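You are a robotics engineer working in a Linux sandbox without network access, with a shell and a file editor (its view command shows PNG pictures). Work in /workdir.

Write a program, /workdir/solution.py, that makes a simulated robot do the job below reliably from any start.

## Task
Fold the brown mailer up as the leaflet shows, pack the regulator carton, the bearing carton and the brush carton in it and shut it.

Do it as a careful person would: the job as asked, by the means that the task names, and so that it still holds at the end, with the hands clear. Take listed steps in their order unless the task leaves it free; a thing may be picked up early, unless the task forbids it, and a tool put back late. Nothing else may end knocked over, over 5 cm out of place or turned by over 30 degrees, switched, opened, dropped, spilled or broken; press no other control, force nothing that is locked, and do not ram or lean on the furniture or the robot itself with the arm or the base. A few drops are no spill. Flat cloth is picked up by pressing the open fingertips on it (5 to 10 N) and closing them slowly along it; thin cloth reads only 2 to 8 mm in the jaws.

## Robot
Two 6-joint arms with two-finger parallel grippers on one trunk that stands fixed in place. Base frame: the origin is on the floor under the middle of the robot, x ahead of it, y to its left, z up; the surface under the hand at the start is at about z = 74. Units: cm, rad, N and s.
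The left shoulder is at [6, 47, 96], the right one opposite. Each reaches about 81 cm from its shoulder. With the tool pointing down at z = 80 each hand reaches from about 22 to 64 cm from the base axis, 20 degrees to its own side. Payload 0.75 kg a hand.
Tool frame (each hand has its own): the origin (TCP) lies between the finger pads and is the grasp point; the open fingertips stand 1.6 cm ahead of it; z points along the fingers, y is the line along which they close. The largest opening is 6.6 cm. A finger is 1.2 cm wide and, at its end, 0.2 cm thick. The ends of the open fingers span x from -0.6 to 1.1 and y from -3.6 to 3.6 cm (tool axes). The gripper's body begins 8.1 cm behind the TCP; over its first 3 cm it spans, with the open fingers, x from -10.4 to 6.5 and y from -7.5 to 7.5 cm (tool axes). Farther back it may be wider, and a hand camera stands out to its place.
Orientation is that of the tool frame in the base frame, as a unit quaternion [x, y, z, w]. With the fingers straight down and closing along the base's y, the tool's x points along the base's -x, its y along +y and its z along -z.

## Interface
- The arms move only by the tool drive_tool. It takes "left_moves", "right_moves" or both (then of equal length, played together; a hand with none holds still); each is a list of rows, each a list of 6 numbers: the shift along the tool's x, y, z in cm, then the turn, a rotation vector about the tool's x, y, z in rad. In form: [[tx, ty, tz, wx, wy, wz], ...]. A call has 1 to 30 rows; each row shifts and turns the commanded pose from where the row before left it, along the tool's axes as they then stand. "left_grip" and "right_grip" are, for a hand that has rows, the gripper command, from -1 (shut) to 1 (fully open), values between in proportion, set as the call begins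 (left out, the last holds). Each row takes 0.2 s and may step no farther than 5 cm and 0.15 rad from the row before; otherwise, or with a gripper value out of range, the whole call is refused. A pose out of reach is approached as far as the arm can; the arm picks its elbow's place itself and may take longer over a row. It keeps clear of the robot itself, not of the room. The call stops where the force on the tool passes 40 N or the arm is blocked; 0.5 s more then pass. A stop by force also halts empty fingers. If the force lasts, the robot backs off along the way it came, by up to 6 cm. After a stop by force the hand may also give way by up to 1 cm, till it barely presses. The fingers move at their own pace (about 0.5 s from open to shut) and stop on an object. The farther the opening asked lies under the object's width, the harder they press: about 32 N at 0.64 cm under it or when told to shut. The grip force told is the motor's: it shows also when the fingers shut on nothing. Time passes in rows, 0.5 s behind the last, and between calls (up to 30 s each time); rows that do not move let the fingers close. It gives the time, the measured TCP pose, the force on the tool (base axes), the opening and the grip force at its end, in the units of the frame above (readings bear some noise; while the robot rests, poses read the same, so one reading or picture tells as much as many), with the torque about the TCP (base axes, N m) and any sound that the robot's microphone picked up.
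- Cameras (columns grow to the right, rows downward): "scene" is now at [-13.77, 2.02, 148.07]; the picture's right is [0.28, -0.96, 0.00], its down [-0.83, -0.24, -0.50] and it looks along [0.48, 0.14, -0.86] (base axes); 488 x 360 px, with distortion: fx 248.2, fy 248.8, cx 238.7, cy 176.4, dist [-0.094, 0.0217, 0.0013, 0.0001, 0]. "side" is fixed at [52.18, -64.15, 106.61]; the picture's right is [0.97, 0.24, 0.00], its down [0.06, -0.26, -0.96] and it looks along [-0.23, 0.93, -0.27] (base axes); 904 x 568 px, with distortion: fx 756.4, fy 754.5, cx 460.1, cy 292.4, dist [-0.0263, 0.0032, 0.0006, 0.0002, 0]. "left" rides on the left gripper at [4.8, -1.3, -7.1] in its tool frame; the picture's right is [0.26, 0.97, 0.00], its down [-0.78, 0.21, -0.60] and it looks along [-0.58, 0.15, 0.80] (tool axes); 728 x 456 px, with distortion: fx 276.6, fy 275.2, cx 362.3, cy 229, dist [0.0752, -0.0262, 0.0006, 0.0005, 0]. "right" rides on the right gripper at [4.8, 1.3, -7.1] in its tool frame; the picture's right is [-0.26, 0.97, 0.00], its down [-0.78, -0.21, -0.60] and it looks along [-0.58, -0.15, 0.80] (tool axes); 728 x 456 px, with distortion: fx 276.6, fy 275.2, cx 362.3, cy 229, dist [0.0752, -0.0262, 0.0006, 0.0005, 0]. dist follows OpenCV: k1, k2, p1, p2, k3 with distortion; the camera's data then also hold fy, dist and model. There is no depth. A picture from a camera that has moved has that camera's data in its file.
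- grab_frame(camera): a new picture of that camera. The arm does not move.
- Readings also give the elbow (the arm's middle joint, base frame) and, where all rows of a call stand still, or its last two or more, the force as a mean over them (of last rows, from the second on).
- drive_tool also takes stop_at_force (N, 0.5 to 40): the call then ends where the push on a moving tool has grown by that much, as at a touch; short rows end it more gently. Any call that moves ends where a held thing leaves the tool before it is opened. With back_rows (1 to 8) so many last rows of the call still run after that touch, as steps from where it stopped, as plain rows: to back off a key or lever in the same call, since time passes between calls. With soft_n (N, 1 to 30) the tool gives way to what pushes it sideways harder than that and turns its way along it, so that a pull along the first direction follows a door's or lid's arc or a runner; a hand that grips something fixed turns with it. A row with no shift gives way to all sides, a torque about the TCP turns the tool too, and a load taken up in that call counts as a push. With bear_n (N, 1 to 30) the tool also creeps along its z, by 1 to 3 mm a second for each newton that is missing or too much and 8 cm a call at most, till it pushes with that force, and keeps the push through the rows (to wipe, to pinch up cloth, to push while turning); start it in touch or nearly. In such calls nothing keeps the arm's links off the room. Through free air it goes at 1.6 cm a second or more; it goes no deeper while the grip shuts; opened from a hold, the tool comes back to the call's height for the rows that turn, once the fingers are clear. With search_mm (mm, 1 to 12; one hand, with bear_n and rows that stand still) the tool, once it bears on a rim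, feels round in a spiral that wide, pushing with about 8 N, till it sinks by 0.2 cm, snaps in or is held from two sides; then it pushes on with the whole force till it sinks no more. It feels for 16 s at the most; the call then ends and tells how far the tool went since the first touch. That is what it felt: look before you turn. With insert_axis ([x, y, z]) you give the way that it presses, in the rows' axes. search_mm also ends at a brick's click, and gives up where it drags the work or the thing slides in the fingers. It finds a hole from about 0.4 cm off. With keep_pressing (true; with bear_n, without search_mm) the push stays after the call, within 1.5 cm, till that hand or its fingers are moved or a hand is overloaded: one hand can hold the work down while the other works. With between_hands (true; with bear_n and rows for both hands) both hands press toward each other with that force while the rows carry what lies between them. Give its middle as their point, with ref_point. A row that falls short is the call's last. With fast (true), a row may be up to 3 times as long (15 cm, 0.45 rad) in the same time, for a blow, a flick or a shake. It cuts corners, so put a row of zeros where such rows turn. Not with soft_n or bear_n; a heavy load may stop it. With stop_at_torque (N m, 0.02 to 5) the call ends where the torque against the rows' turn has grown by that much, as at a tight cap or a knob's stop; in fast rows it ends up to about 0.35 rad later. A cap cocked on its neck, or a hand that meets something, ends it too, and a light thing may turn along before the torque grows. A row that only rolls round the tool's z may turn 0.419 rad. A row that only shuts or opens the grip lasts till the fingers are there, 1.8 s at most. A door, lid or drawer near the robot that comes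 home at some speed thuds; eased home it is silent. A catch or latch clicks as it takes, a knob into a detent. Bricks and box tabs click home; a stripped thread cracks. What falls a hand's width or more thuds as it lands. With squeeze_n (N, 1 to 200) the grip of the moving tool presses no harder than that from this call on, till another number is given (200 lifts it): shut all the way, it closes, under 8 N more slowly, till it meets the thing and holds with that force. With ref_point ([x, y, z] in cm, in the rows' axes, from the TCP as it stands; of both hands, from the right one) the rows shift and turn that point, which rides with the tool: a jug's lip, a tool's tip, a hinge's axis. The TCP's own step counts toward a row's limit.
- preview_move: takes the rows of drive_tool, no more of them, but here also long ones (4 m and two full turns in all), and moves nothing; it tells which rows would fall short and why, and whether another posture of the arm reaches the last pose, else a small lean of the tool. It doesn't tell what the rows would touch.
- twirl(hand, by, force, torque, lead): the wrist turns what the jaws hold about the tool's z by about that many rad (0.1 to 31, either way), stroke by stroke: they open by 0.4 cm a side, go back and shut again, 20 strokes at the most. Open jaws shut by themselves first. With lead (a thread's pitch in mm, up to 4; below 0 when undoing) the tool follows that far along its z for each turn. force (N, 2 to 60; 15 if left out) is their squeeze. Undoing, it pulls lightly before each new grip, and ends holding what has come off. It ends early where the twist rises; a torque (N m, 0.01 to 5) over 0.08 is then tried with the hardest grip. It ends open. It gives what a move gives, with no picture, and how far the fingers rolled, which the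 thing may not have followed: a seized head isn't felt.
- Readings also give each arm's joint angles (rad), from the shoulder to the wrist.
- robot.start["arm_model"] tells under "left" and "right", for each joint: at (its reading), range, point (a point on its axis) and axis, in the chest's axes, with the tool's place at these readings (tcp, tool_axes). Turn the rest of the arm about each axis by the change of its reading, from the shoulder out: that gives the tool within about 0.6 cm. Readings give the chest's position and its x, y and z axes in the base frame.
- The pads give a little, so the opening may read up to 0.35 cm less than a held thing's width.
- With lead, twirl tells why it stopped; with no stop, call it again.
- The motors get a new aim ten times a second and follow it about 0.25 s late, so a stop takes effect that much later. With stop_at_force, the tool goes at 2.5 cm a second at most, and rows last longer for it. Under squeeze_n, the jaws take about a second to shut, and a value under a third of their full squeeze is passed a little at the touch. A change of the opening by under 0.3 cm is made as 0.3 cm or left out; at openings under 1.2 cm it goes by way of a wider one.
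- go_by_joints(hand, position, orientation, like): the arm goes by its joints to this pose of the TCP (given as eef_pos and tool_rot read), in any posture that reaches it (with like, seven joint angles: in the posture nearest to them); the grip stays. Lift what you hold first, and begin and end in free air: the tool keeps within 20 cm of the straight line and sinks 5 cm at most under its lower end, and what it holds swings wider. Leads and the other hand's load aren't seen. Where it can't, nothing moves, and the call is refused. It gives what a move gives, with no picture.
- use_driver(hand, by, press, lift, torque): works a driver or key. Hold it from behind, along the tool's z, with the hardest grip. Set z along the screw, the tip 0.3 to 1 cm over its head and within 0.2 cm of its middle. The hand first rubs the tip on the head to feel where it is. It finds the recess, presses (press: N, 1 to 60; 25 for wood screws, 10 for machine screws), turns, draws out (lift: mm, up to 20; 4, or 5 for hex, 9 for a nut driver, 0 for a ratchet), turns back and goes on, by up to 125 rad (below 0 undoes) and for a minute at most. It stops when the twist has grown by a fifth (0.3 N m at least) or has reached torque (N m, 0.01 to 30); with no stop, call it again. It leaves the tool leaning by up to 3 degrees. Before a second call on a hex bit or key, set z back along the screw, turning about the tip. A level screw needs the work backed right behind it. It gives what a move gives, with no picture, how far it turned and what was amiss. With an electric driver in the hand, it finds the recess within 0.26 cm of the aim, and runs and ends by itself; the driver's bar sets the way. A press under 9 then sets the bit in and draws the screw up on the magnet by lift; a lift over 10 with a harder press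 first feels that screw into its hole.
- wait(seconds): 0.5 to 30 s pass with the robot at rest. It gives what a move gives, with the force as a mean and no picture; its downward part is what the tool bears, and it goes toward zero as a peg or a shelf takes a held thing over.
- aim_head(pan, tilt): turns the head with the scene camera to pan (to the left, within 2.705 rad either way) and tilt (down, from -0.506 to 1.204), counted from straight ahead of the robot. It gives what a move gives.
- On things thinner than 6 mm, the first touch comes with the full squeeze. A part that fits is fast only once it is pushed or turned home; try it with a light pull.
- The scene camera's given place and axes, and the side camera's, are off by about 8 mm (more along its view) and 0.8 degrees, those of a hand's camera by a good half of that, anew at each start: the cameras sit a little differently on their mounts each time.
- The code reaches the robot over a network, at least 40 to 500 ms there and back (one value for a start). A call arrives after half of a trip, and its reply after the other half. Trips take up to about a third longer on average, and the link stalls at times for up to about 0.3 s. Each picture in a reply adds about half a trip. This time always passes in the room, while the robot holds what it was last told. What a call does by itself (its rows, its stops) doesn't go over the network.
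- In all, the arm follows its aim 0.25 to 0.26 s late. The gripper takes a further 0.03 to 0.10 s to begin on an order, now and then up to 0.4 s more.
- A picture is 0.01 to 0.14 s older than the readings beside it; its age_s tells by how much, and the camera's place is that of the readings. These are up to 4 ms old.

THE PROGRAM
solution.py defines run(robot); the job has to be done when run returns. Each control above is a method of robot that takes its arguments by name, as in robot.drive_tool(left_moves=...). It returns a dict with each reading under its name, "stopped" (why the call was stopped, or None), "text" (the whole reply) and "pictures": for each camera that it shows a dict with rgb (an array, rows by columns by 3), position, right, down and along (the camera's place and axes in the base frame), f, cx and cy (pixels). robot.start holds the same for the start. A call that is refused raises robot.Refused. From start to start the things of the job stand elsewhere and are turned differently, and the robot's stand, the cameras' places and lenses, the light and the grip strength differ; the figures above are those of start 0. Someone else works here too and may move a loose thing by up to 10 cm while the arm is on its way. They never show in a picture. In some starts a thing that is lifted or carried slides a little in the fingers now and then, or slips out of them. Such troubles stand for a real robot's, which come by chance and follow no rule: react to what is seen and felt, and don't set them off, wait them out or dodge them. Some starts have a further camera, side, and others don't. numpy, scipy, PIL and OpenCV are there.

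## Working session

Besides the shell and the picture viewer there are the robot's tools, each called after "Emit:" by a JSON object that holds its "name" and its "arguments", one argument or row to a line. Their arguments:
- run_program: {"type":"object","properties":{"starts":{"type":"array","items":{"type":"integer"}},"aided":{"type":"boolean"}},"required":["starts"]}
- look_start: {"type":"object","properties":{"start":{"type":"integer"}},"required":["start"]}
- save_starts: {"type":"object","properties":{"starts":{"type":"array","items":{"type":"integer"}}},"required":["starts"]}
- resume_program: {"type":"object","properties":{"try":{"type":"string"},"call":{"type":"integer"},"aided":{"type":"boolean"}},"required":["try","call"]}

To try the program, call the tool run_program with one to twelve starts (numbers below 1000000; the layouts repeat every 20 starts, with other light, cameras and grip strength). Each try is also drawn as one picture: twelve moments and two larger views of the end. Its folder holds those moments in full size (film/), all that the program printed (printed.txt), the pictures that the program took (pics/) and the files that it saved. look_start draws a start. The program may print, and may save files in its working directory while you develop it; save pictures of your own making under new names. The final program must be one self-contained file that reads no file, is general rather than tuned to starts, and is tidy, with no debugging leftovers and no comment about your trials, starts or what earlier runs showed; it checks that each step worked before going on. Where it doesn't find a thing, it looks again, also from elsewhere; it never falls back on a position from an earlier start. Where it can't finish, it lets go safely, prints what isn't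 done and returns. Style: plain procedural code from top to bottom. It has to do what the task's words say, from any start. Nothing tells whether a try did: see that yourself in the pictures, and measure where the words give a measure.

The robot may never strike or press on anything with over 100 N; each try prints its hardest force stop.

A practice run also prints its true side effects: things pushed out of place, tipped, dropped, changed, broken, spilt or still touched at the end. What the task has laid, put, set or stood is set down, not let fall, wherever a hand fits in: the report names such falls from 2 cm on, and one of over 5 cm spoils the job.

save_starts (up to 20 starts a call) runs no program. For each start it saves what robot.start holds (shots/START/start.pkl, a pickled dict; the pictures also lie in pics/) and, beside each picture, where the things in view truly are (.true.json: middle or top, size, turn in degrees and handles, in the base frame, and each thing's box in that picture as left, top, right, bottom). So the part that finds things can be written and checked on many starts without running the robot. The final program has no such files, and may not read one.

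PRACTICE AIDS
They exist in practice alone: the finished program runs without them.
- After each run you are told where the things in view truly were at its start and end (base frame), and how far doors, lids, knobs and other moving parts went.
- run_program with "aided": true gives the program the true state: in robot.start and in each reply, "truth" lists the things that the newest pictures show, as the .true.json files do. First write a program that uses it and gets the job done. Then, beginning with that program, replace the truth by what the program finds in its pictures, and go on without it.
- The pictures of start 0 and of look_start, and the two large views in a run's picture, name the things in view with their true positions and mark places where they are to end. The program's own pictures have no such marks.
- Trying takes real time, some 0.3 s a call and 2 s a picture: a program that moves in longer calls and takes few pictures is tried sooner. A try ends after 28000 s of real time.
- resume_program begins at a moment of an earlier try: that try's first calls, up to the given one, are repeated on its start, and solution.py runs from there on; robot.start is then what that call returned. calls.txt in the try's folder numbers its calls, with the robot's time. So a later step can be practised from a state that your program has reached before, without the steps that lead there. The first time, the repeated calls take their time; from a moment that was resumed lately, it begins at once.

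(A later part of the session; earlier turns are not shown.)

```bash
cd /workdir; cat vis.py first.py
```

```text
import cv2
from scipy.ndimage import map_coordinates
from scipy.optimize import minimize
from mot import *
from geo import *
CARTONS = {'regulator': (8.5, 5.2, 2.0), 'bearing': (4.6, 4.6, 1.7), 'brush': (6.2, 3.6, 1.6)}
MOUNT = [0.35] * 3 + [0.009] * 3
JOINT = [0.015, 0.02, 0.02, 0.04, 0.04, 0.05]
SLOT = {'left': slice(3, 15), 'right': slice(15, 27), 'scene': slice(27, 33)}
def begin_vision():
    S['fix'] = np.zeros(33); S['cov'] = np.diag(V(3, 3, 0.1, *(JOINT + MOUNT) * 2, *[0.9] * 3, *[0.015] * 3) ** 2)
def colours(pic):
    f = cv2.GaussianBlur(pic['rgb'].astype(np.float32), (0, 0), 0.7) + 4
    a, b, g = np.log(f[..., 0] / f[..., 1]), np.log(f[..., 1] / f[..., 2]), f[..., 1]
    like = (abs(a - b + 0.38) < 0.11) & (abs(a + b + 0.08) < 0.3) & (g > 70)
    a0, b0, g0 = [np.median(c[like]) if like.sum() > 300 else d for c, d in ((a, -0.23), (b, 0.15), (g, 130))]
    a, b, lit = a - a0, b - b0, g > 0.36 * g0
    return {'edge': f[..., 0] - np.exp(a0 + 0.185) * g,
            'bench': lit & (abs(a) < 0.12) & (abs(b) < 0.11),
            'card': lit & (a > 0.27) & (a < 0.6) & (b > 0.02) & (b < 0.36),
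            'label': (g > 1.25 * g0) & (a > 0.08) & (a < 0.3) & (b < 0.02) & (b > -0.3),
            'regulator': (b < -0.3) & (a < 0.1) & (f[..., 2] > 0.45 * g0),
            'bearing': lit & (b > 0.42) & (a > 0.1),
            'brush': (g > 0.3 * g0) & (a < -0.14) & (b > -0.02)}
def lens(name, pic, fix=None):
    fix = S['fix'][SLOT[name]] if fix is None else fix
    centre, axes = pic['position'], np.column_stack([pic['right'], pic['down'], pic['along']]); R = axes
    if name in SIDE:
        p0, R0 = fk(name, pic['q']); p, R = fk(name, pic['q'] + fix[:6])
        centre, axes = p + R @ R0.T @ (centre - p0), R @ R0.T @ axes
    centre, axes = centre + R @ fix[-6:-3], Rot.from_rotvec(R @ fix[-3:]).as_matrix() @ axes
    k1, k2, p1, p2, k3 = pic['dist']
    def project(P):
        Q = (P - centre) @ axes; z = np.maximum(Q[..., 2], 0.5); x, y = Q[..., 0] / z, Q[..., 1] / z
        r = np.minimum(x * x + y * y, 2.9); g = 1 + r * (k1 + r * (k2 + r * k3)); near = r < 2.9
        x, y = x * g + near * (2 * p1 * x * y + p2 * (r + 2 * x * x)), y * g + near * (p1 * (r + 2 * y * y) + 2 * p2 * x * y)
        return np.stack([pic['f'] * x + pic['cx'], pic['fy'] * y + pic['cy']], -1)
    return project, centre
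def sample(image, px, outside=0.0):
    return map_coordinates(image.astype(np.float32), [px[..., 1], px[..., 0]], order=1, cval=outside)
def rim(name):
    P = np.array(PANELS[name][3], float); D = np.roll(P, -1, 0) - P; L = np.linalg.norm(D, axis=1)
    turn = np.sign((P[:, 0] * D[:, 1] - P[:, 1] * D[:, 0]).sum())
    rows = [(*(p + d * t), 0.15, *(d / n * turn), 0, min(t, 1 - t) * n > 0.25) for p, d, n in zip(P, D, L) if n > 0 for t in np.arange(0, 1, 1 / np.ceil(n / 0.5))]
    rows = np.array(rows); return rows[:, :3], rows[:, 3:6], rows[:, 6] > 0
RIMS = {name: rim(name) for name in PANELS}
def placed(name, box, ang):
    R, t = fold(name, ang); B = rz(box[2]); return B @ R, B @ t + V(box[0], box[1], TABLE)
def outline(project, centre, box, ang, shape, skip=()):
    mask = np.zeros(shape, np.uint8); parts = []
    for name, (P, T, use) in RIMS.items():
        R, t = placed(name, box, ang); W = P @ R.T + t; N = R[:, 2]
        cv2.fillPoly(mask, [(project(W) * 4).round().astype(np.int32)], 1, shift=2)
        facing = np.sign((centre - W) @ N); out = np.cross(T, UP)
        lift = 0.15 * facing * (((centre - W) * (out @ R.T)).sum(1) < 0)
        W = W + lift[:, None] * N; px = project(W); along = project(W + 0.1 * T @ R.T) - px
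        n = along[:, ::-1] * (1, -1); n /= np.linalg.norm(n, axis=1)[:, None] + 1e-9
        n *= np.sign(((project(W + 0.1 * out @ R.T) - px) * n).sum(1))[:, None]
        if name not in skip: parts.append((np.full(use.sum(), name), (P + lift[:, None] * UP)[use], px[use], n[use]))
    names, P, px, n = (np.concatenate(c) for c in zip(*parts))
    free = (sample(mask, px + 3 * n, 1) < 0.3) & (sample(mask, px + 6 * n, 1) < 0.3) & (sample(mask, px - 3 * n) > 0.7)
    return names[free], P[free], px[free], n[free]
def edges(col, px, n, reach):
    s = np.arange(-reach - 3, reach + 3.1, 0.5); X = px[:, None] + n[:, None] * s[:, None]
    c = sample(col['edge'], X); inner, outer = sample(col['card'], X) > 0.5, sample(col['bench'], X) > 0.5
    g = (c[:, 4:-8] - c[:, 8:-4]) * (inner[:, :-12] & outer[:, 12:])
    j = (g * (1 - 0.4 * abs(s[6:-6]) / reach)).argmax(1); i = np.arange(len(j)); g = c[:, 4:-8] - c[:, 8:-4]
    good = inner[i, j] & outer[i, j + 12] & (g[i, j] > 5) & (j > 0) & (j < g.shape[1] - 1); j = np.clip(j, 1, g.shape[1] - 2)
    bend = np.minimum(g[i, j - 1] - 2 * g[i, j] + g[i, j + 1], -1e-3)
    return good, s[6:-6][j] + np.clip(0.25 * (g[i, j - 1] - g[i, j + 1]) / bend, -1, 1)
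def locate(name, pic, loose={}, learn=False, skip=()):
    col = colours(pic); keys = list(loose); own = np.arange(33)[SLOT[name]]
    start = np.r_[S['box'], S['fix'][3:], np.zeros(6), [S['ang'].get(k, 0) for k in keys]]; x = start.copy()
    wobble = ([0.05] * 3 + [0.003] * 3) if name in SIDE else ([0.05] * 3 + [0.0003] * 3)
    prior = np.diag(np.r_[np.zeros(33), wobble, list(loose.values())] ** 2); prior[:33, :33] = S['cov']; weight = np.linalg.inv(prior)
    def model(x):
        fix = x[own].copy(); fix[-6:] += x[33:39]
        return *lens(name, pic, fix), x[:3], {**S['ang'], **dict(zip(keys, x[39:]))}
    def pixels(x, names, P):
        project, _, box, ang = model(x); W = np.zeros_like(P)
        for k in set(names):
            R, t = placed(k, box, ang); W[names == k] = P[names == k] @ R.T + t
        return project(W)
    for reach in (36, 28, 20, 12, 8, 5, 3, 3) if name in SIDE else (8, 6, 4, 3, 2, 2):
        names, P, px, n = outline(*model(x), col['card'].shape, skip); good, miss = edges(col, px, n, reach)
        if good.sum() < 12: return None
        names, P, px, n, miss = names[good], P[good], px[good], n[good], miss[good]; J = np.zeros((len(P), len(x)))
        for i in (0, 1, 2, *own, *range(33, len(x))):
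            J[:, i] = ((pixels(x + 1e-4 * np.eye(len(x))[i], names, P) - px) * n).sum(1) / 1e-4
        step = np.zeros(len(x)); scale = max(0.8, reach / 5)
        for k in range(6):
            w = 0.3 / scale ** 2 / (1 + ((miss - J @ step) / (scale * max(1, 3 - k))) ** 2); H = J.T @ (J * w[:, None]) + weight
            step = np.linalg.solve(H, J.T @ (w * miss) + weight @ (start - x))
        x += step
    fits = abs(miss - J @ step) < 1.5; cov = np.linalg.inv(H)
    S['seen'] = (model(x), px, n, miss, names)
    if fits.sum() < 20: return None
    S['box'] = x[:3]
    if learn:
        S['fix'], S['cov'] = x[:33], cov[:33, :33]
        for h in SIDE:
            off = x[SLOT[h]][:6]; S['aim'][h] = S['aim'][h] + off - S['off'][h]; S['off'][h] = off
    else: S['cov'][:3, :3] = cov[:3, :3]
    return {'points': int(fits.sum()), 'share': fits.sum() / len(good), **{k: x[39 + i] for i, k in enumerate(keys) if cov[39 + i, 39 + i] < (loose[k] / 3) ** 2}}
def unsure(shift=0.6, turn=0.04):
    S['cov'][:3] = 0; S['cov'][:, :3] = 0; S['cov'][:3, :3] = np.diag(V(shift, shift, turn) ** 2)
GRID = np.stack([*np.meshgrid(np.arange(-5, 95, 0.5), np.arange(-65, 85, 0.5), indexing='ij'), np.full((200, 300), TABLE)], -1)
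def plan_view(name, pic, image, height=0):
    return sample(image, lens(name, pic)[0](GRID + height * UP))
def relief(pic):
    col = colours(pic); spot = lambda r: cv2.getStructuringElement(cv2.MORPH_ELLIPSE, (r, r))
    things = cv2.morphologyEx((plan_view('scene', pic, col['bench'] | col['card']) < 0.5).astype(np.uint8), cv2.MORPH_OPEN, spot(4))
    white = cv2.morphologyEx((plan_view('scene', pic, col['label']) > 0.5).astype(np.uint8), cv2.MORPH_CLOSE, spot(13))
    tall = cv2.distanceTransform(cv2.dilate(cv2.morphologyEx(white, cv2.MORPH_OPEN, spot(25)), spot(5)), cv2.DIST_L2, 3)
    return np.maximum(2.5 * things, np.minimum(tall, 27))
def find_blank(name, pic):
    col = colours(pic); view = plan_view(name, pic, col['card']) - plan_view(name, pic, col['bench']); best = (0, None)
    view = cv2.copyMakeBorder(view, 66, 66, 66, 66, cv2.BORDER_CONSTANT)
    for yaw in np.radians(np.arange(-180, 180, 3)):
        shape = np.zeros((133, 133), np.uint8)
        for n in PANELS: cv2.fillPoly(shape, [((corners(n, {}) @ rz(yaw).T)[:, 1::-1] * 8 + 264).round().astype(np.int32)], 1, shift=2)
        score = cv2.matchTemplate(view, (2.0 * shape - cv2.dilate(shape, np.ones((9, 9)))).astype(np.float32), cv2.TM_CCORR) / shape.sum()
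        i = np.unravel_index(score.argmax(), score.shape)
        if score[i] > best[0]: best = (score[i], V(*GRID[i][:2], yaw))
    return best
def cuboid(kind, spot, base=0):
    corners = np.array([(a, b, c) for a in (-0.5, 0.5) for b in (-0.5, 0.5) for c in (0, 1)]) * CARTONS[kind]
    return corners @ rz(spot[2]).T + V(spot[0], spot[1], TABLE + base)
def find_carton(name, pic, kind, near=None, within=14):
    col = colours(pic); project = lens(name, pic)[0]; a, b, c = CARTONS[kind]
    body, label = [cv2.blur(plan_view(name, pic, col[k], c), (9, 9)) for k in (kind, 'label')]
    clear = cv2.blur(plan_view(name, pic, col['label'] | col['card'], c), (25, 25))
    hint = np.sqrt(body * label) * (clear < 0.6)
    if near is not None: hint *= np.linalg.norm(GRID[..., :2] - near[:2], axis=-1) < within
    if hint.max() < 0.08: return None
    guess = GRID[np.unravel_index(hint.argmax(), hint.shape)]
    span = project(np.array([guess + V(u, v, z) for u in (-7, 7) for v in (-7, 7) for z in (0, c)]))
    low, high = np.maximum(span.min(0), 0).astype(int), np.minimum(span.max(0), pic['rgb'].shape[1::-1]).astype(int)
    k = max(1, int(np.sqrt(np.prod(high - low) / 6000))); rows, cols = np.mgrid[low[1]:high[1]:k, low[0]:high[0]:k].reshape(2, -1)
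    vote = (1.0 * col[kind] + 0.8 * col['label'] - col['bench'] - col['card'] - sum(col[o] for o in CARTONS if o != kind) - 0.05)[rows, cols]; px = np.c_[cols, rows]
    def inside(spot):
        hull = cv2.convexHull(project(cuboid(kind, spot)).astype(np.float32))[:, 0]; d = np.roll(hull, -1, 0) - hull
        n = d[:, ::-1] * (1, -1) / (np.linalg.norm(d, axis=1)[:, None] + 1e-6)
        return np.clip(0.5 - (px @ n.T - (hull * n).sum(1)).max(1) / (1.5 * k), 0, 1)
    tries = [minimize(lambda s: -vote @ inside(s), s, method='Nelder-Mead', options={'initial_simplex': s + np.vstack([np.zeros(3), np.diag([1, 1, 0.3])]), 'xatol': 0.01, 'fatol': 0.5}) for s in [V(*guess[:2], t) for t in np.arange(0, np.pi, np.pi / 4)]]
    best = min(tries, key=lambda t: t.fun)
    area = cv2.contourArea(cv2.convexHull(project(cuboid(kind, best.x)).astype(np.float32))) / k ** 2
    return best.x, -best.fun / area
def picture(name):
    return {**S['pics'][name], 'q': q_now(name) - S['off'][name] if name in SIDE else None}
def overlay(pic, tag=''):
    (project, centre, box, ang), px, n, miss, names = S['seen']; im = pic['rgb'][:, :, ::-1].copy()
    for k, (P, T, use) in RIMS.items():
        R, t = placed(k, box, ang); cv2.polylines(im, [(project(P @ R.T + t) * 4).round().astype(np.int32)], True, (255, 255, 0), 1, cv2.LINE_AA, 2)
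    for p, m in zip(px + n * miss[:, None], miss): cv2.circle(im, tuple((p * 4).round().astype(int).tolist()), 5, (0, 0, 255) if abs(m) > 1.5 else (0, 255, 255), -1, cv2.LINE_AA, 2)
    cv2.putText(im, tag, (5, 20), 0, 0.6, (255, 255, 255), 2); return im
from steps import *
from vis import *
from itertools import product
from scipy.spatial import cKDTree
SQUARE = rz(-np.pi / 2)
FOLDING, NEAR = V(38.5, 7, -np.pi / 2), V(28, 18, -np.pi / 2)
class Stuck(ValueError): pass
def still(robot, h, grip=None, rows=2):
    move(robot, {h: [aim(h)] * rows}, {} if grip is None else {h: grip})
def visit(robot, h, t, grip=None):
    move(robot, {h: swing(h, t) + [t[:2]]}, {} if grip is None else {h: grip}, step=4.0, free=True)
def shoot(robot, name):
    keep(robot.grab_frame(camera=name)); return 'fake' in S or picture(name)
def sight(robot, name, loose={}, learn=False, skip=()):
    pic = shoot(robot, name)
    if 'fake' in S: return {}
    S.pop('seen', None); got = locate(name, pic, loose, learn, skip); log_view(name, pic, got)
    if got: S['ang'].update({k: got[k] for k in loose if k in got})
    return got
def log_view(name, pic, got):
    T = S['T'].get(''); n = S['views'] = S.get('views', 0) + 1
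    pickle.dump((name, pic, dict(S['ang']), S['box'], S['fix'], S['T']), open(f'view_{n:03d}.pkl', 'wb'))
    cv2.imwrite(f'view_{n:03d}.jpg', overlay(pic, f"{n} {name} call {S['calls']}") if 'seen' in S else pic['rgb'][:, :, ::-1])
    note('  view', n, name, got and {k: round(float(v), 2) for k, v in got.items()}, S['box'] * (1, 1, 57.3), 'err', (S['box'] * (1, 1, 57.3) - V(*T['centre'][:2], T['yaw'])) if T else '')
def aside(h): return V(30, 33 * SIDE[h], 96), SQUARE @ tool(h, 0, 5, 100)
def survey(robot):
    begin_vision(); S['box'] = V(32, 8, -np.pi / 2)
    for h in sorted(SIDE, key=lambda h: tip(h)[0][1] * SIDE[h], reverse=True): visit(robot, h, aside(h), 1)
    if 'fake' in S: T = S['T']['']; S['box'] = V(*T['centre'][:2], np.radians(T['yaw']))
    else: score, S['box'] = find_blank('scene', shoot(robot, 'scene')); note('blank', score)
    sight(robot, 'scene', learn=True); S['bench'] = S['pics'].get('scene'); S['heights'] = np.zeros(GRID.shape[:2])
    middle = at(V(0, 5, 0), np.eye(3))[0]
    for h in SIDE:
        centre = V(np.clip(middle[0], 33, 38), np.clip(middle[1] * SIDE[h], -8, 22) * SIDE[h], TABLE)
        for u, v, far, yaw, tilt, roll in ((8, 0, 21, 0, 5, 0), (2, 6, 22, 15, 42, 25), (2, -3, 24, -5, 57, 80), (13, 0, 18, 0, 12, 90), (9, -2, 15, -10, 8, 150)):
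            R = SQUARE @ tool(h, yaw, tilt, roll); t = centre + SQUARE @ V(sign(h) * u, v, 0) - far * R[:, 2], R
            if reaches(h, t): visit(robot, h, t); sight(robot, h, learn=True)
            else: print('skip', h, u, v)
        visit(robot, h, aside(h))
    S['heights'] = relief(S['bench']) if 'fake' not in S else np.load(f"tmp/relief{int(S['fake'].n in (9, 10, 13, 15))}.npy")
    note('fix', np.degrees(S['off']['left']), np.degrees(S['off']['right']), S['fix'][9:12], S['fix'][21:24], np.sqrt(np.diag(S['cov']))[:3])
def reaches(h, t, spare=1.5):
    q = ik(h, t[0] - 1.6 * t[1][:, 2], t[1])
    return q is not None and (q > Q_LOW + 0.1).all() and (q < Q_HIGH - 0.08).all() and q[4] > 0.28 and np.linalg.norm(fk(h, q, True)[1] - shoulder(h)) < 60.6 - spare
HULL = np.array([(x, y * k, z) for k in (-1, 1) for x, y, z in ((3.5, 7.5, -9.6), (-3.5, 7.5, -9.6), (3.5, 7.5, -12), (-3.5, 7.5, -12), (6.5, 2.8, -9.6), (6.5, 2.8, -11.6), (-8, 2.7, -10.9), (-12, 2.7, -10.9), (-12, 2.7, -15.6), (3, 4, -5.3), (-2.6, 4, -5.3))])
def height_at(P, heights):
    return sample(heights, (P[..., 1::-1] - GRID[0, 0, 1::-1]) * 2)
def room(t):
    P = HULL @ t[1].T + t[0]
    return min((P[:, 2] - TABLE - height_at(P, S['heights'])).min(), np.hypot(np.maximum(P[:, 0] - 17.7, 0), np.maximum(P[:, 2] - 83.3, 0)).min() - 0.9)
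BALLS = np.array([(0, y, -2.5, 2) for y in (-3.3, 3.3)] + [(0, y, -6.5, 3) for y in (-3.1, 3.1)] + [(0, y, -11, 3.6) for y in (-4.5, 0, 4.5)] + [(4.1, 0, -10.6, 2.6), (-6, 0, -13, 3.3), (-9.3, 0, -13.3, 3.6), (0, 0, -16, 3.6), (0, 0, -21.6, 3.6)])
def mailer_points(box=None, ang=None):
    box, ang = (S['box'], S['ang']) if box is None else (box, ang)
    P = np.vstack([(P * k + P.mean(0) * (1 - k)) @ R.T + t for name, (P, _, _) in RIMS.items() for R, t in [placed(name, box, ang)] for k in (1, 0.5)])
    return cKDTree(np.vstack([P[P[:, 2] > TABLE + 1], [0, 0, 0]]))
def gap(h, t, mailer, load=0):
    q = ik(h, t[0] - 1.6 * t[1][:, 2], t[1])
    if q is None: return -9
    elbow, wrist, _, _ = fk(h, q, True)
    centres = np.vstack([BALLS[:, :3] @ t[1].T + t[0], np.linspace(wrist, elbow, 9)[1:], t[0] + UP * load / 2])
    return (mailer.query(centres)[0] - np.r_[BALLS[:, 3], [3.4] * 8, load]).min()
def steady(robot, h, spots, ang={}):
    B = rz(S['box'][2]); mailer = mailer_points(S['box'], ang)
    for (u, v), tilt, aside_, roll in sorted(product(spots, (15, 25, 32, 38, 44), (0, 20, -20, 40, -40), (90, 60, 120, 30, 0)), key=lambda w: 12 * spots.index(w[0]) + w[1] + abs(w[2]) / 4):
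        p = at(V(u, v, 0.3), B)[0]; d = turn(UP, aside_) @ unit((p - shoulder(h)) * (1, 1, 0)); R = B.T @ pointing(UP * cs(tilt)[0] - d * cs(tilt)[1], d) @ rz(np.radians(roll - 90 * bool(ang)))
        t = at(V(u, v, 0.3), R)
        if reaches(h, t, 2.5) and room(t) > 0.8 and gap(h, t, mailer) > -0.3:
            note('steady', tilt, u, v, aside_, roll); goto(robot, h, at(V(u, v, 9), R), -1); hold(robot, h, u, v, R, 28); return
    raise Stuck('no place to hold the mailer down')
def by_tuck(a, u, r=3.0, length=17.86):
    return V(u, 5.65 + length * cs(a)[0], 0.15 + length * cs(a)[1] + r), leaning(V_, 0, U_)
def hinge(h, tag):
    if 'fake' not in S and 'tuck flap' in S['T']: note('   ', tag, 'tip', local(tip(h)[0]), 'hinge', local(V(*S['T']['tuck flap']['pivot'])), 'w', width(h), S['r'][h + '_finger_force'])
def haul(robot, h, held, stops, up=0.3):
    path = []
    for goal in stops:
        start = S['box'].copy()
        for k in np.linspace(0, 1, 2 + int(abs(goal - start)[2] / 0.15))[1:]:
            S['box'] = start + (goal - start) * k; path.append(at(held[0] + up * UP, held[1]))
    move(robot, {h: path + [at(*held)] * 3}, step=1.2); rep('carried')
def lift_by_tuck(robot):
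    h, g = 'left', 'right'; S['moving'] = LIDS; u = 4.3
    steady(robot, g, [(u, -3) for u in (14, 6, 0)] + [(u, -10) for u in (3, -2)]); edge = V(-2, 29.72, 0); R = by_tuck(0, u)[1]
    for attempt in range(3):
        visit(robot, h, at(edge + V(0, -3, 9), leaning(V_, 5, U_)), 1); unsure(0.3, 0.02); sight(robot, h, learn=True, skip=('tuck',) * attempt)
        if not rock(robot, h, edge, V_, U_) and 'fake' not in S: continue
        move(robot, {h: [at(V(u, v, z), R) for v, z in ((27.3, 5.0), (27.3, 1.1), (25.6, 1.5))]}, {h: 1}, step=1.5, free=True); rep('low')
        move(robot, {h: [at(*by_tuck(0, u, 2.5))]}, step=1); still(robot, h, -1, 5); rep(f'pinch {width(h)}')
        if 'fake' in S or width(h) > 0.05: break
        move(robot, {h: [tip(h)] * 3 + [lifted(tip(h), 5)]}, {h: 1}, free=True)
    else: raise ValueError('no tuck')
    let_go(robot, g, 6); visit(robot, g, aside(g)); carry_by_tuck(robot)
def carry_by_tuck(robot):
    h, g = 'left', 'right'; u = 4.3
    x, y, yaw = S['box']
    move(robot, {h: [at(*by_tuck(15, u))]}, step=1); rep('ramp')
    haul(robot, h, by_tuck(15, u), [V(*NEAR[:2], yaw), NEAR], 0); note(S['box'])
    S['ang'].update(back=8, lid=6, tuck=76); unsure(1.5, 0.1); sight(robot, 'scene', dict(back=4, lid=6), skip=('tuck',))
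    R = tool(g, 0, 38); visit(robot, g, at(V(19, 0, 9), R), 1); sight(robot, g, dict(back=4, lid=6), skip=('tuck',))
    hold(robot, g, 14.8, 0, R); rep('held')
    u = local(tip(h)[0])[0]; a = 15
    while a < 100:
        p = local(tip(h)[0]) - 3.1 * UP - BACK; length = np.hypot(*p[1:]); a += 11
        move(robot, {h: [at(*by_tuck(a, u, 3.1, length), 4 * V(0, *cs(a)))]}, step=1.5); S['ang'].update(back=a, tuck=90 - a)
    rep('top'); snap('k95'); t = at(*by_tuck(85, u, 3.1, length))
    move(robot, {h: [t]}, step=2); move(robot, {h: [t] * 2 + [at(*by_tuck(70, u, 5.5, length)), at(*by_tuck(62, u, 9.5, length))]}, {h: 1}, free=True); rep('free'); S['moving'] = (); S['ang'].update(back=38, lid=2, tuck=8)
def lift_by_wing(robot):
    h, g = 'left', 'right'; S['moving'] = LIDS
    edge, out = V(-13.72, 19.1, 0), -U_; hinge = V(-7.7, 19.1, 0.15)
    flap = lambda a, r: swung((hinge + r * out, leaning(out, 90, V_)), hinge, np.cross(out, UP), a)
    steady(robot, g, [(6, -3), (14.8, 0)], dict(back=95))
    for attempt in range(3):
        visit(robot, h, at(edge + V(2, -3, 9), leaning(out, 5, V_, -20)), 1); unsure(0.3, 0.02); sight(robot, h, learn=True, skip=('wingL',) * attempt)
        if not rock(robot, h, edge, out, V_, 52, -15) and 'fake' not in S: continue
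        move(robot, {h: [at(*flap(48, 9.5)), at(*flap(36, 8.0)), at(*flap(36, 4.2)), at(*flap(40, 4.0))]}, {h: jaws(4.8)}, step=1.5); rep('in'); snap('b1')
        still(robot, h, -1, 5); rep(f'pinch {width(h)}')
        if 'fake' in S or width(h) > 0.05: break
        move(robot, {h: [tip(h)] * 3 + [lifted(tip(h), 2, 5)]}, {h: 1}, free=True)
    else: raise Stuck('the lid wing does not come up')
    grip = lambda a: at(*swung(flap(np.interp(a, (0, 20, 50, 75), (40, 40, 5, -15)), 4.0), BACK, U_, a))
    move(robot, {h: [grip(a) for a in (10, 20, 30, 40, 50, 60, 70, 80, 90, 96)]}, step=1.5); rep('100'); S['ang'].update(back=96); snap('b2')
    grip = lambda a: at(*swung(flap(np.interp(a, (48, 90), (0, -15)), 4.0), BACK, U_, a))
    move(robot, {h: [grip(a) for a in (90, 80, 70, 60, 48)]}, step=2)
    move(robot, {h: [grip(48)] * 3 + [lifted(grip(48), 0, 6)]}, {h: 0.5}, free=True); rep('free'); S['ang'].update(back=40, wingL=5); S['moving'] = ()
def glance(robot, h, loose={}, pose=None):
    visit(robot, h, pose or at(V(sign(h) * 21, -2.5, 15), tool(h, 0, 28, 90)), 1); unsure(0.6, 0.04)
    got = sight(robot, h, loose, True); S.setdefault('boxes', {})[h] = S['box']; return got
def fetch(robot):
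    h, g = 'left', 'right'
    def held(u=-5.3, **ang):
        M, t = fold('tuck', {**S['ang'], **ang}); return M @ V(u, 25.9, 0.15) + t, M @ leaning(-U_, 90, -V_)
    for attempt in range(3):
        glance(robot, h, dict(back=12, lid=8, tuck=12), at(V(-18, 3, 17), tool(h, 0, 30, 90))); goto(robot, h, at(V(-22, 8, 20), tool(h, 0, 20, 160)))
        goto(robot, h, at(*held(-12)), 1); snap('d0'); S['moving'] = LIDS
        move(robot, {h: [at(*held())]}); still(robot, h, -1, 5); rep(f'pinch {width(h)}')
        if 'fake' in S or width(h) > 0.05: break
        move(robot, {h: [tip(h)] * 3 + [at(*held(-14))]}, {h: 1}, free=True)
    else: raise Stuck('the tuck flap slips from the fingers')
    S['ang'].update(lid=0, tuck=0); move(robot, {h: [at(*held(tuck=-9)), at(*held())]}, step=1)
    let_go(robot, g, 8); visit(robot, g, (V(*FOLDING[:2], 91) + V(-2, -21, 0), SQUARE @ tool(g, 0, 28, 90)), 1)
    haul(robot, h, held(), [FOLDING], 0.4)
    move(robot, {h: [at(*held())] * 3 + [at(*held(-14))]}, {h: 1}, free=True); S['moving'] = ()
    unsure(1.5, 0.1); sight(robot, 'scene', dict(back=6)); glance(robot, g, dict(back=6))
    R = tool(g, 10, 38); goto(robot, g, at(V(17, 0, 8), R)); hold(robot, g, 14.8, 0, R)
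    glance(robot, h, dict(back=6, lid=5, tuck=6), at(V(-18, -2, 15), tool(h, 0, 30, 90)))
def lift_front(robot):
    h = 'left'; edge = V(-3, -12.55, 0); S['moving'] = ('front', 'frontearL', 'frontearR')
    for attempt in range(3):
        goto(robot, h, at(edge + V(0, 3, 7), leaning(-V_, 0, -U_)), 1)
        if rock(robot, h, edge, -V_, -U_, 48) or 'fake' in S: break
    else: raise Stuck('the front wall does not come up')
    S['ang'].update(front=18); S['moving'] = (); goto(robot, h, at(V(-20, -2, 16), tool(h, 0, 25, 90)))
```

```bash
cd /workdir; cat pack.py dry.py views.py solution.py
```

```text
from first import *
PACKING = V(32.5, 2, -np.pi / 2)
TRAY = dict(front=90, back=90, **{n + s: 90 for n in ('outer', 'top', 'inner', 'frontear', 'backear') for s in 'LR'})
SLOTS = {'regulator': (-2.2, 0.1, 0.3), 'bearing': (-2.8, -1.5, 2.3), 'brush': (3.1, -0.8, 0.3)}
def paint(image, P, value=1):
    cv2.fillConvexPoly(image, cv2.convexHull(((P[:, 1::-1] - GRID[0, 0, 1::-1]) * 8).round().astype(np.int32)), value, shift=2)
def grown(image, r):
    return cv2.dilate(image, cv2.getStructuringElement(cv2.MORPH_ELLIPSE, (int(4 * r) | 1,) * 2))
def map_cartons(but=None):
    S['heights'] = S['relief'].copy()
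    for kind, spot in S['cartons'].items():
        if kind != but: paint(S['heights'], cuboid(kind, spot), CARTONS[kind][2])
def spy(robot, name, kind, near=None):
    pic = shoot(robot, name)
    if 'fake' in S: return S['fake'].cartons[kind]
    got = find_carton(name, pic, kind, near); log_carton(name, pic, kind, got)
    return got[0] if got and got[1] > (0.25 if name in SIDE else 0.02) else None
def log_carton(name, pic, kind, got):
    n = S['views'] = S.get('views', 0) + 1; im = pic['rgb'][:, :, ::-1].copy(); T = S['T'].get(kind + ' carton')
    pickle.dump((name, pic, kind, S['box'], S['fix'], S['T']), open(f'view_{n:03d}.pkl', 'wb'))
    if got: cv2.polylines(im, [(cv2.convexHull(lens(name, pic)[0](cuboid(kind, got[0])).astype(np.float32)) * 4).astype(np.int32)], True, (0, 0, 255), 1, cv2.LINE_AA, 2)
    cv2.putText(im, f"{n} {name} {kind}", (5, 20), 0, 0.6, (255, 255, 255), 2); cv2.imwrite(f'view_{n:03d}.jpg', im)
    note('  view', n, name, kind, *((got[0] * (1, 1, 57.3), float(got[1])) if got else ()), 'true', T and (T['centre'], T['yaw']))
def seek(robot, kind):
    for h in SIDE: visit(robot, h, aside(h), 1)
    spot = spy(robot, 'scene', kind)
    for h, yaw in (('right', 0), ('left', 0), ('right', -35), ('left', 35)):
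        if spot is None:
            visit(robot, h, (aside(h)[0] + V(6, -8 * SIDE[h], 0), SQUARE @ tool(h, -40 - yaw * SIDE[h], 50, 90))); spot = spy(robot, h, kind); visit(robot, h, aside(h))
    if spot is None: raise Stuck(f'the {kind} carton is not to be seen')
    S['cartons'][kind] = spot
def list_cartons(robot):
    S['cartons'] = {}; S['relief'] = S['heights']
    for kind, size in CARTONS.items():
        seek(robot, kind)
        S['relief'][(np.linalg.norm(GRID[..., :2] - S['cartons'][kind][:2] - (0.8, 0), axis=-1) < np.hypot(*size[:2]) / 2 + 1.8) & (S['relief'] < 3)] = 0
def astride(yaw, lean, mount, tilt=0):
    along = V(np.cos(yaw), np.sin(yaw), 0)
    return turn(along, tilt) @ pointing(UP * cs(lean)[0] + along * cs(lean)[1], along * mount)
def workable(h, t, mailer, spare=1.3):
    return all(reaches(h, x, spare) and room(x) > 0.9 and gap(h, x, mailer) > 0.8 for x in (t, over(t)))
def over(t): return lifted(t, 3, 5)
def grasps(kind, spot, mailer, leans=(0, 12, 22, 30, 38, 45)):
    map_cartons(kind); skews = {'regulator': (0,), 'bearing': (0, -10, 10), 'brush': (0, -12, 12, -22, 22)}[kind]
    ways = product(leans, skews, (0, -8, 8), range(0, 4, 1 if kind == 'bearing' else 2), (-1, 1), SIDE)
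    for lean, skew, tilt, quarter, mount, h in sorted(ways, key=lambda w: w[0] + 2 * abs(w[1]) + 4 * abs(w[2])):
        yaw = spot[2] + np.radians(90 * quarter + skew); R = astride(yaw, lean, mount, tilt)
        off = (1.6 * mount * (kind == 'regulator') + 0.7 * mount * (kind == 'brush')) if lean == 0 else -0.7 * cs(lean)[1]
        t = V(spot[0] + off * np.cos(yaw), spot[1] + off * np.sin(yaw), TABLE + 0.65 + 0.5 * cs(lean)[1]), R
        if workable(h, t, mailer) and height_at(t[0] + np.outer((-1, 1), R[:, 1]) * (CARTONS[kind][1] / 2 + 0.8), S['heights']).max() < 1.5 + S.get('crowded', 0):
            yield dict(hand=h, pose=t, yaw=yaw, lean=lean, mount=mount, tilt=tilt, off=off)
def put_pose(grasp, spot):
    p = V(spot[0] + grasp['off'] * np.cos(spot[2]), spot[1] + grasp['off'] * np.sin(spot[2]), grasp['pose'][0][2])
    return p, astride(spot[2], grasp['lean'], grasp['mount'], grasp['tilt'])
def free_spots(kind, banned):
    map_cartons(kind); taken = grown(((S['heights'] > 0.5) | (banned > 0)).astype(np.uint8), np.hypot(*CARTONS[kind][:2]) / 2 + 1)
    return GRID[::3, ::3][taken[::3, ::3] == 0][:, :2]
def find_put(kind, grasp, spots, mailer, later):
    h = grasp['hand']; far = np.linalg.norm(spots - shoulder(h)[:2], axis=1); ok = far < 59 + 21 * cs(grasp['lean'])[1]
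    cost = np.linalg.norm(spots - grasp['pose'][0][:2], axis=1) * 0.3 + abs(far - 48)
    for x, y in spots[ok][np.argsort(cost[ok])][:40]:
        facing = np.arctan2(*(shoulder(h)[:2] - (x, y))[::-1])
        for yaw in facing + np.radians((0, 30, -30, 60, -60, 90, -90, 135, -135, 180)):
            spot = V(x, y, yaw); t = put_pose(grasp, spot)
            if workable(h, t, mailer, 2) and later(spot): return spot, t
def route(h, t, mailer, load=0):
    start = aim(h)[:2]; high = lambda x, z: (V(*x[0][:2], max(x[0][2], z)), x[1]); best = (-99, [t])
    between_ = (shoulder(h) + unit((start[0] + t[0] - 2 * shoulder(h)) * (1, 1, 0)) * 42) * (1, 1, 0) + UP * 90, aside(h)[1]
    for stops in ([t], [high(start, 88), high(t, 88), t], [between_, t], [high(start, 90), aside(h), t]):
        if not all(reaches(h, x, 0.5) for x in stops[:-1]): continue
        qs = [S['aim'][h]] + [solve(h, x) for x in stops]
        path = [tip_of(h, a + (b - a) * k) for a, b in zip(qs, qs[1:]) for k in np.linspace(0, 1, 2 + int(abs(b - a).max() / 0.09))[1:]]
        worst = min(min(room(x), gap(h, x, mailer, load), x[0][2] - TABLE - height_at(x[0][None], S['heights'])[0] - load / 3) for x in path)
        if worst > best[0] + 0.2: best = worst, path
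        if worst > 0.8: break
    note('   route', float(best[0])); return best[1]
def travel(robot, h, t, grip=None, load=0):
    return move(robot, {h: route(h, t, mailer_points(), load) + [t[:2]]}, {} if grip is None else {h: grip}, step=4.0, free=True)
def holding(h, kind): return 'fake' in S or abs(width(h) - CARTONS[kind][1] + 0.1) < 0.55
def clear_of(robot, h):
    g = OTHER[h]
    if np.linalg.norm(tip(g)[0] - aside(g)[0]) > 4: travel(robot, g, aside(g), 1)
def approach(robot, kind, plan):
    for _ in range(5):
        spot = S['cartons'][kind]; job = plan(spot)
        if job is None: return None
        h = job['hand']; clear_of(robot, h); map_cartons(); travel(robot, h, over(job['pose']), 1)
        seen = spy(robot, h, kind, spot)
        if seen is None: travel(robot, h, aside(h)); seek(robot, kind); continue
        S['cartons'][kind] = seen; job = plan(seen)
        if job and job['hand'] == h and np.linalg.norm(over(job['pose'])[0] - tip(h)[0]) < 2.5 and Rot.from_matrix(job['pose'][1].T @ tip(h)[1]).magnitude() < 0.5: return job
    raise Stuck(f'no steady view of the {kind} carton')
def pick(robot, kind, grasp):
    h, t = grasp['hand'], grasp['pose']; above = lifted(t, 2.0, 0.5)
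    move(robot, {h: [above, above]}, {h: jaws(CARTONS[kind][1] + 2.2)}, step=2, free=True); settle(robot, h, above)
    shift = aim(h)[0] - above[0]; move(robot, {h: [(t[0] + shift, t[1])] * 2}, step=0.8); miss = tip(h)[0] - t[0]
    if miss[2] < 0.55:
        move(robot, {h: [aim(h)] * 5}, {h: -1}, squeeze_n=22); grasp['pose'] = (V(*t[0][:2], tip(h)[0][2]), t[1]); note('   pick', kind, 'miss', miss, 'w', width(h), {k: v for k, v in grasp.items() if k != 'pose'})
        if holding(h, kind) and move(robot, {h: [lifted(tip(h), 1.5), over(t)]}, step=1.5, free=True) and holding(h, kind): return True
    note('   pick failed', miss, width(h))
    move(robot, {h: [tip(h)] * 3 + [over(t)]}, {h: 1}, squeeze_n=200, free=True); return False
def put(robot, kind, h, t, above):
    if travel(robot, h, above, load=CARTONS[kind][0] / 2) and holding(h, kind):
        settle(robot, h, above); shift = aim(h)[0] - above[0]
        move(robot, {h: [(t[0] + shift + UP, t[1])] * 2}, step=1.5); settle(robot, h, lifted(t, 1), 1, 0.5); shift = aim(h)[0] - t[0] - UP
        move(robot, {h: [(t[0] + shift - 0.15 * UP, t[1])] * 3}, step=0.4); done = holding(h, kind); miss = tip(h)[0] - t[0]; note('   put', kind, miss, width(h), S['r'][h + '_contact_force'])
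        if done and miss[2] > 1.2: return None
        move(robot, {h: [aim(h)] * 3}, {h: jaws(CARTONS[kind][1] + 0.6)}, squeeze_n=200); move(robot, {h: [(t[0] + shift + 2 * UP, t[1]), (above[0] + shift, above[1])]}, step=2, free=True)
        if 'fake' in S: S['fake'].cartons[kind] = S['next']
        return done
    note('   lost', kind, width(h), S['r']['text'][:200]); move(robot, {h: [tip(h)]}, {h: 1}, squeeze_n=200, free=True); return False
def rake_plan(kind, spot, mailer):
    map_cartons(kind)
    for lean in (35, 42, 48):
        for swing_ in (0, 15, -15, 30, -30):
            for h in SIDE:
                yaw = np.arctan2(*(shoulder(h)[:2] - spot[:2])[::-1]) + np.radians(swing_); along = V(np.cos(yaw), np.sin(yaw), 0)
                a, b, c = CARTONS[kind]; skew = spot[2] - yaw
                depth = min(a / 2 / max(abs(np.cos(skew)), 0.01), b / 2 / max(abs(np.sin(skew)), 0.01)) + 1.8 * min(abs(np.tan(skew)), 1 / max(abs(np.tan(skew)), 0.01))
                t = V(*spot[:2], TABLE + c - 0.35) - along * (depth + 2.4), astride(yaw, lean, -1)
                lane = np.array([cuboid(kind, spot)[::2] + along * d for d in (2, 4, 6, 8)])
                if workable(h, t, mailer, 1.0) and height_at(lane, S['heights']).max() < 0.5: return dict(hand=h, pose=t, along=along, yaw=yaw, lean=lean)
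def rake(robot, kind):
    job = approach(robot, kind, lambda spot: rake_plan(kind, spot, mailer_points()))
    if job is None: raise Stuck(f'the {kind} carton is out of reach')
    h, t = job['hand'], job['pose']; above = lifted(t, 1.5); note('   rake', kind, job['lean'])
    move(robot, {h: [above, above]}, {h: jaws(2.6)}, step=2, free=True); settle(robot, h, above); p = aim(h)[0] - 1.5 * UP
    move(robot, {h: [(p, t[1])] + [(p + job['along'] * d - 0.3 * UP, astride(job['yaw'], job['lean'] - d, -1)) for d in (2, 9)]}, step=0.8)
    move(robot, {h: [lifted(aim(h), 3), over(aim(h))]}, {h: 1}, free=True); S['cartons'][kind] = S['cartons'][kind] + job['along'] * 7
    if 'fake' in S: S['fake'].cartons[kind] = S['cartons'][kind]
    seen = spy(robot, h, kind, S['cartons'][kind])
    if seen is not None: S['cartons'][kind] = seen
def shift_carton(robot, kind, banned, later):
    def plan(spot):
        mailer = mailer_points(); spots = free_spots(kind, banned); tried = set()
        for grasp in grasps(kind, spot, mailer):
            key = grasp['hand'], grasp['lean'], grasp['mount']
            if key not in tried:
                tried.add(key); goal = find_put(kind, grasp, spots, mailer, later)
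                if goal: return dict(grasp, goal=goal[0])
    job = approach(robot, kind, plan)
    if job is None: return rake(robot, kind)
    if pick(robot, kind, job):
        t = put_pose(job, job['goal']); S['next'] = job['goal']; note('   to', job['goal'] * (1, 1, 57.3))
        if put(robot, kind, job['hand'], t, over(t)): S['cartons'][kind] = job['goal']
def swept(stops):
    zone = np.zeros(GRID.shape[:2], np.uint8)
    for (a, low), (b, _) in zip(stops, stops[1:]):
        for box in np.linspace(a, b, 16):
            for name in PANELS:
                if low or name not in LIDS: paint(zone, corners(name, {'tuck': 80}) @ rz(box[2]).T + V(*box[:2], 0))
    for u, v0, v1 in ((25.5, -6.5, 6.5), (16.5, -15, 10.5)):
        paint(zone, V((-u, v0, 0), (u, v0, 0), (u, v1, 0), (-u, v1, 0)) @ SQUARE.T + V(*FOLDING[:2], 0))
    return zone
def clear_bench(robot, stops):
    list_cartons(robot); zone = swept(stops); tray = mailer_points(PACKING, TRAY)
    lid = zone.copy()
    for name in PANELS: paint(lid, corners(name, {}) @ rz(S['box'][2]).T + V(*S['box'][:2], 0))
    for _ in range(8):
        handy = lambda kind, spot: any(grasps(kind, spot, tray))
        todo = [kind for kind, spot in S['cartons'].items() if height_at(cuboid(kind, spot), grown(zone, 0.8)).max() > 0.5 or not handy(kind, spot)]
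        if not todo: break
        kind = min(todo, key=lambda k: min(np.linalg.norm(S['cartons'][k][:2] - shoulder(h)[:2]) for h in SIDE)); note('clear', kind, todo)
        shift_carton(robot, kind, lid, lambda spot: handy(kind, spot))
    else: raise Stuck('the cartons lie in the way of the mailer')
    for h in SIDE: clear_of(robot, h)
    map_cartons()
def pack(robot, kind):
    def upright(spot): return next(grasps(kind, spot, mailer_points(), (0,)), None)
    for _ in range(7):
        job = approach(robot, kind, lambda spot: (lambda g: g if g and not g['tilt'] and abs(np.sin(2 * (g['yaw'] - spot[2]))) < 0.1 else None)(upright(spot)))
        if job is None:
            zone = np.zeros(GRID.shape[:2], np.uint8); paint(zone, V(*product((-11, 11), (-8, 8), (0,))) @ rz(S['box'][2]).T + V(*S['box'][:2], 0))
            shift_carton(robot, kind, zone, lambda spot: upright(spot) is not None); continue
        h = job['hand']
        if not pick(robot, kind, job): continue
        u, v, z = SLOTS[kind]; S['box'] = S['boxes'][h]; R = leaning(U_, 0, -V_); S['next'] = V(0, 0, 0)
        t = at(V(u, v - abs(job['off']), z + job['pose'][0][2] - TABLE), R)
        if put(robot, kind, h, t, at(V(u, v - abs(job['off']), 10), R)): del S['cartons'][kind]; rep('packed ' + kind); return
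    raise Stuck(f'the {kind} carton is not packed')
import numpy as np, cv2, sys, importlib
from kin import *
from geo import *
import mot
from mot import S
from dev import start, truth
def hexa(a, b, n=0.7):
    # a,b = (x0,x1,y0,y1,z) two end rectangles; surface samples
    out = []
    for t in np.linspace(0, 1, max(2, int(abs(a[4]-b[4])/n)+2)):
        x0, x1, y0, y1, z = np.array(a)*(1-t)+np.array(b)*t
        X, Y = np.meshgrid(np.linspace(x0, x1, max(2, int(abs(x1-x0)/n)+2)), np.linspace(y0, y1, max(2, int(abs(y1-y0)/n)+2)))
        k = np.ones(X.shape, bool)
        if 0 < t < 1: k[1:-1, 1:-1] = False
        out.append(np.c_[X[k], Y[k], np.full(k.sum(), z)])
    return np.vstack(out)
FING = np.vstack([hexa((-.6, .6, 0, .2, 1.6), (-2.6, 3.0, 0.1, 2.5, -3.7), .5), hexa((-2.6, 3.0, .1, 2.5, -3.7), (-2.6, 3.0, .1, 2.5, -8), .8)])
BODY = np.vstack([hexa((-3.5, 3.5, -7.5, 7.5, -8), (-3.5, 3.5, -7.5, 7.5, -10.5)), hexa((3.5, 6.5, -2.8, 2.8, -8), (3.5, 6.5, -2.8, 2.8, -10)),
    hexa((-12, -4, -2.7, 2.7, -9.3), (-12, -4, -2.7, 2.7, -14)), hexa((-3, 3, -3, 3, -10.5), (-3, 3, -3, 3, -22), 1.2)])
def cloud(p, R, w):
    F = np.vstack([FING+[0, w/2, 0], (FING+[0, w/2, 0])*[1, -1, 1]])
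    return F@R.T+p, BODY@R.T+p
def pdist(P, name, ang):
    R, t = fold(name, ang); Q = (P-t)@R; V = np.array(PANELS[name][3], float); A = V; B = np.roll(V, -1, 0); D = B-A
    d = Q[:, None, :2]-A; k = np.clip((d*D).sum(-1)/((D*D).sum(-1)+1e-9), 0, 1)
    e = np.linalg.norm(d-k[..., None]*D, axis=-1).min(1)
    cr = ((A[:, 1] > Q[:, None, 1]) != (B[:, 1] > Q[:, None, 1])) & (d[..., 0] < D[:, 0]*d[..., 1]/np.where(D[:, 1] == 0, 1e-9, D[:, 1]))
    e[cr.sum(1) % 2 == 1] = 0
    return np.hypot(e, Q[:, 2]-0.15).min()-0.15
class Fake:
    class Refused(Exception): pass
    def __init__(s, n):
        s.start = start(n); s.q = {h: joints(s.start, h) for h in SIDE}; s.cmd = {h: pose(s.start, h) for h in SIDE}; s.w = {h: 6.6 for h in SIDE}; s.t = 0; s.shots = []; s.truth = list(truth(n).values()); s.start['truth'] = s.truth; s.n = n
        s.cartons = {k: np.array([*t['centre'][:2], np.radians(t['yaw'])]) for k in ('regulator', 'bearing', 'brush') for t in [truth(n)[k + ' carton']]}
    def reply(s):
        r = dict(time=s.t, stopped=None, text='', truth=s.truth, pictures={})
        for h in SIDE:
            q = S['aim'][h]-S['off'][h]; p, R = fk(h, q)
            r.update({h+'_eef_pos': p, h+'_tool_rot': Rot.from_matrix(R).as_quat(), h+'_joint angles': np.insert(q, 2, 0), h+'_grip_width': s.w[h], h+'_contact_force': -S['push'][h], h+'_finger_force': 0.0})
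        return r
    def drive_tool(s, **a):
        n = max(len(a.get(h+'_moves', [])) for h in SIDE); s.t += 0.2*n+0.7; worst = {}
        for h in SIDE:
            if h+'_grip' in a: s.w[h] = 3.3*(a[h+'_grip']+1)
            for m in a.get(h+'_moves', []):
                if np.linalg.norm(m[:3]) > 5 or np.linalg.norm(m[3:]) > 0.15: print('   !!! ROW TOO LONG', h, m)
        from scipy.spatial import cKDTree
        rows = S['rows']; c = S['box']; B = rz(c[2]); C = np.array([c[0], c[1], 74.])
        for i in range(n):
            cl = {}
            for h in SIDE:
                q = rows[h][i] if h in rows else S['aim'][h]
                cl[h] = cloud(*fk(h, q), s.w[h])
                if h not in rows: continue
                e, w, _, _ = fk(h, q, True); worst[h[0]+':reach'] = min(worst.get(h[0]+':reach', 99), 60.6-np.linalg.norm(w-shoulder(h)))
                worst[h[0]+':q5'] = min(worst.get(h[0]+':q5', 99), abs(q[4])*5)
                A = np.vstack(cl[h])
                worst[h[0]+':beam'] = min(worst.get(h[0]+':beam', 99), np.hypot(np.maximum(A[:, 0]-17.7, 0), np.maximum(A[:, 2]-83.3, 0)).min())
                worst[h[0]+':table'] = min(worst.get(h[0]+':table', 99), cl[h][1][:, 2].min()-76)
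                if i % 2 == 0 or i == n-1:
                  for part, P in zip('fb', cl[h]):
                    P = (P-C)@B
                    for name in PANELS:
                        if name in S['touching'].get(h, ()) and part == 'f' or corners(name, S['ang'])[:, 2].max() < 0.5 or name in S['moving']: continue
                        k = h[0]+part+':'+name; worst[k] = min(worst.get(k, 99), pdist(P, name, S['ang']))
            worst['hands'] = min(worst.get('hands', 99), cKDTree(np.vstack(cl['left'])).query(np.vstack(cl['right']), distance_upper_bound=5)[0].min())
        bad = {k: round(float(v), 1) for k, v in worst.items() if v < 1.0}
        if bad: print('   call', S['calls']+1, S.get('stage'), bad)
        return s.reply()
    def wait(s, seconds): return s.reply()
    def grab_frame(s, camera):
        r = s.reply(); r['pictures'] = {camera: None}; return r
    def check(s, tag):
        c = S['box']; B = rz(c[2]); C = np.array([c[0], c[1], 74.]); out = {}
        for h in SIDE:
            for part, P in zip('fb', cloud(*fk(h, S['aim'][h]), s.w[h])):
                for name in PANELS:
                    if corners(name, S['ang'])[:, 2].max() > 0.5:
                        d = pdist((P-C)@B, name, S['ang'])
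                        if d < 1: out[h[0]+part+':'+name] = round(float(d), 1)
        if s.want: print('   snap', tag, out)
    def snap(s, tag):
        c = S['box']; B = rz(c[2]); C = np.array([c[0], c[1], 74.]); k = 7; ims = []
        for ax in (np.array([[1, 0, 0], [0, -1, 0]]), np.array([[1, 0, 0], [0, 0, -1]]), np.array([[0, 1, 0], [0, 0, -1]])):
            top = ax[1, 1] != 0; im = np.full((330, 420 if ax[0, 0] else 330, 3), 255, np.uint8)
            px = lambda P: ((P@ax.T)*k+[im.shape[1]/2, 200 if top else 310]).round().astype(np.int32)
            beam = (np.array([[17.7, y, z] for y, z in ((-40, 77), (50, 77), (50, 83.3), (-40, 83.3))])-C)@B
            cv2.polylines(im, [px(beam)], True, (160, 160, 160))
            for h, col in (('left', (255, 120, 0)), ('right', (0, 150, 0))):
                for x, y in px((np.vstack(cloud(*fk(h, S['aim'][h]), s.w[h]))-C)@B): cv2.circle(im, (int(x), int(y)), 0, col)
            for name in PANELS: cv2.polylines(im, [px(corners(name, S['ang']))], True, (0, 0, 200))
            ims.append(im)
        im = np.hstack(ims); cv2.putText(im, tag, (5, 15), 0, 0.5, (0, 0, 0)); s.shots.append(im)
if __name__ == '__main__':
    r = Fake(int(sys.argv[1])); S['fake'] = r; r.want = sys.argv[2:]
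    import solution
    try: solution.run(r)
    except ValueError as e:
        import traceback; print([(f.name, f.lineno) for f in traceback.extract_tb(e.__traceback__)][1:-2], e)
    finally:
        print('time', round(r.t), 'calls', S['calls'])
        if r.shots: cv2.imwrite('tmp/d.png', np.vstack(r.shots))
import sys,glob,cv2,numpy as np
from tools_mont import mont
d=sorted(glob.glob('runs/'+sys.argv[1]+'*'))[-1]; fs=sorted(glob.glob(d+'/view_*.jpg')); fs=eval('fs['+sys.argv[2]+']') if ':' in sys.argv[2] else [f for f in fs if int(f[-7:-4]) in eval('['+sys.argv[2]+']')]
w=int(sys.argv[4]) if len(sys.argv)>4 else 440; n=int(sys.argv[3]); ims=[cv2.resize(cv2.imread(f),(w,w*456//728),interpolation=cv2.INTER_AREA) for f in fs]
ims+=[ims[0]*0]*(-len(ims)%n); cv2.imwrite('tmp/a.png',np.vstack([np.hstack(ims[i:i+n]) for i in range(0,len(ims),n)]))
import sys; sys.path.insert(0,'/workdir')
from job import *
def run(robot): go(robot)
```

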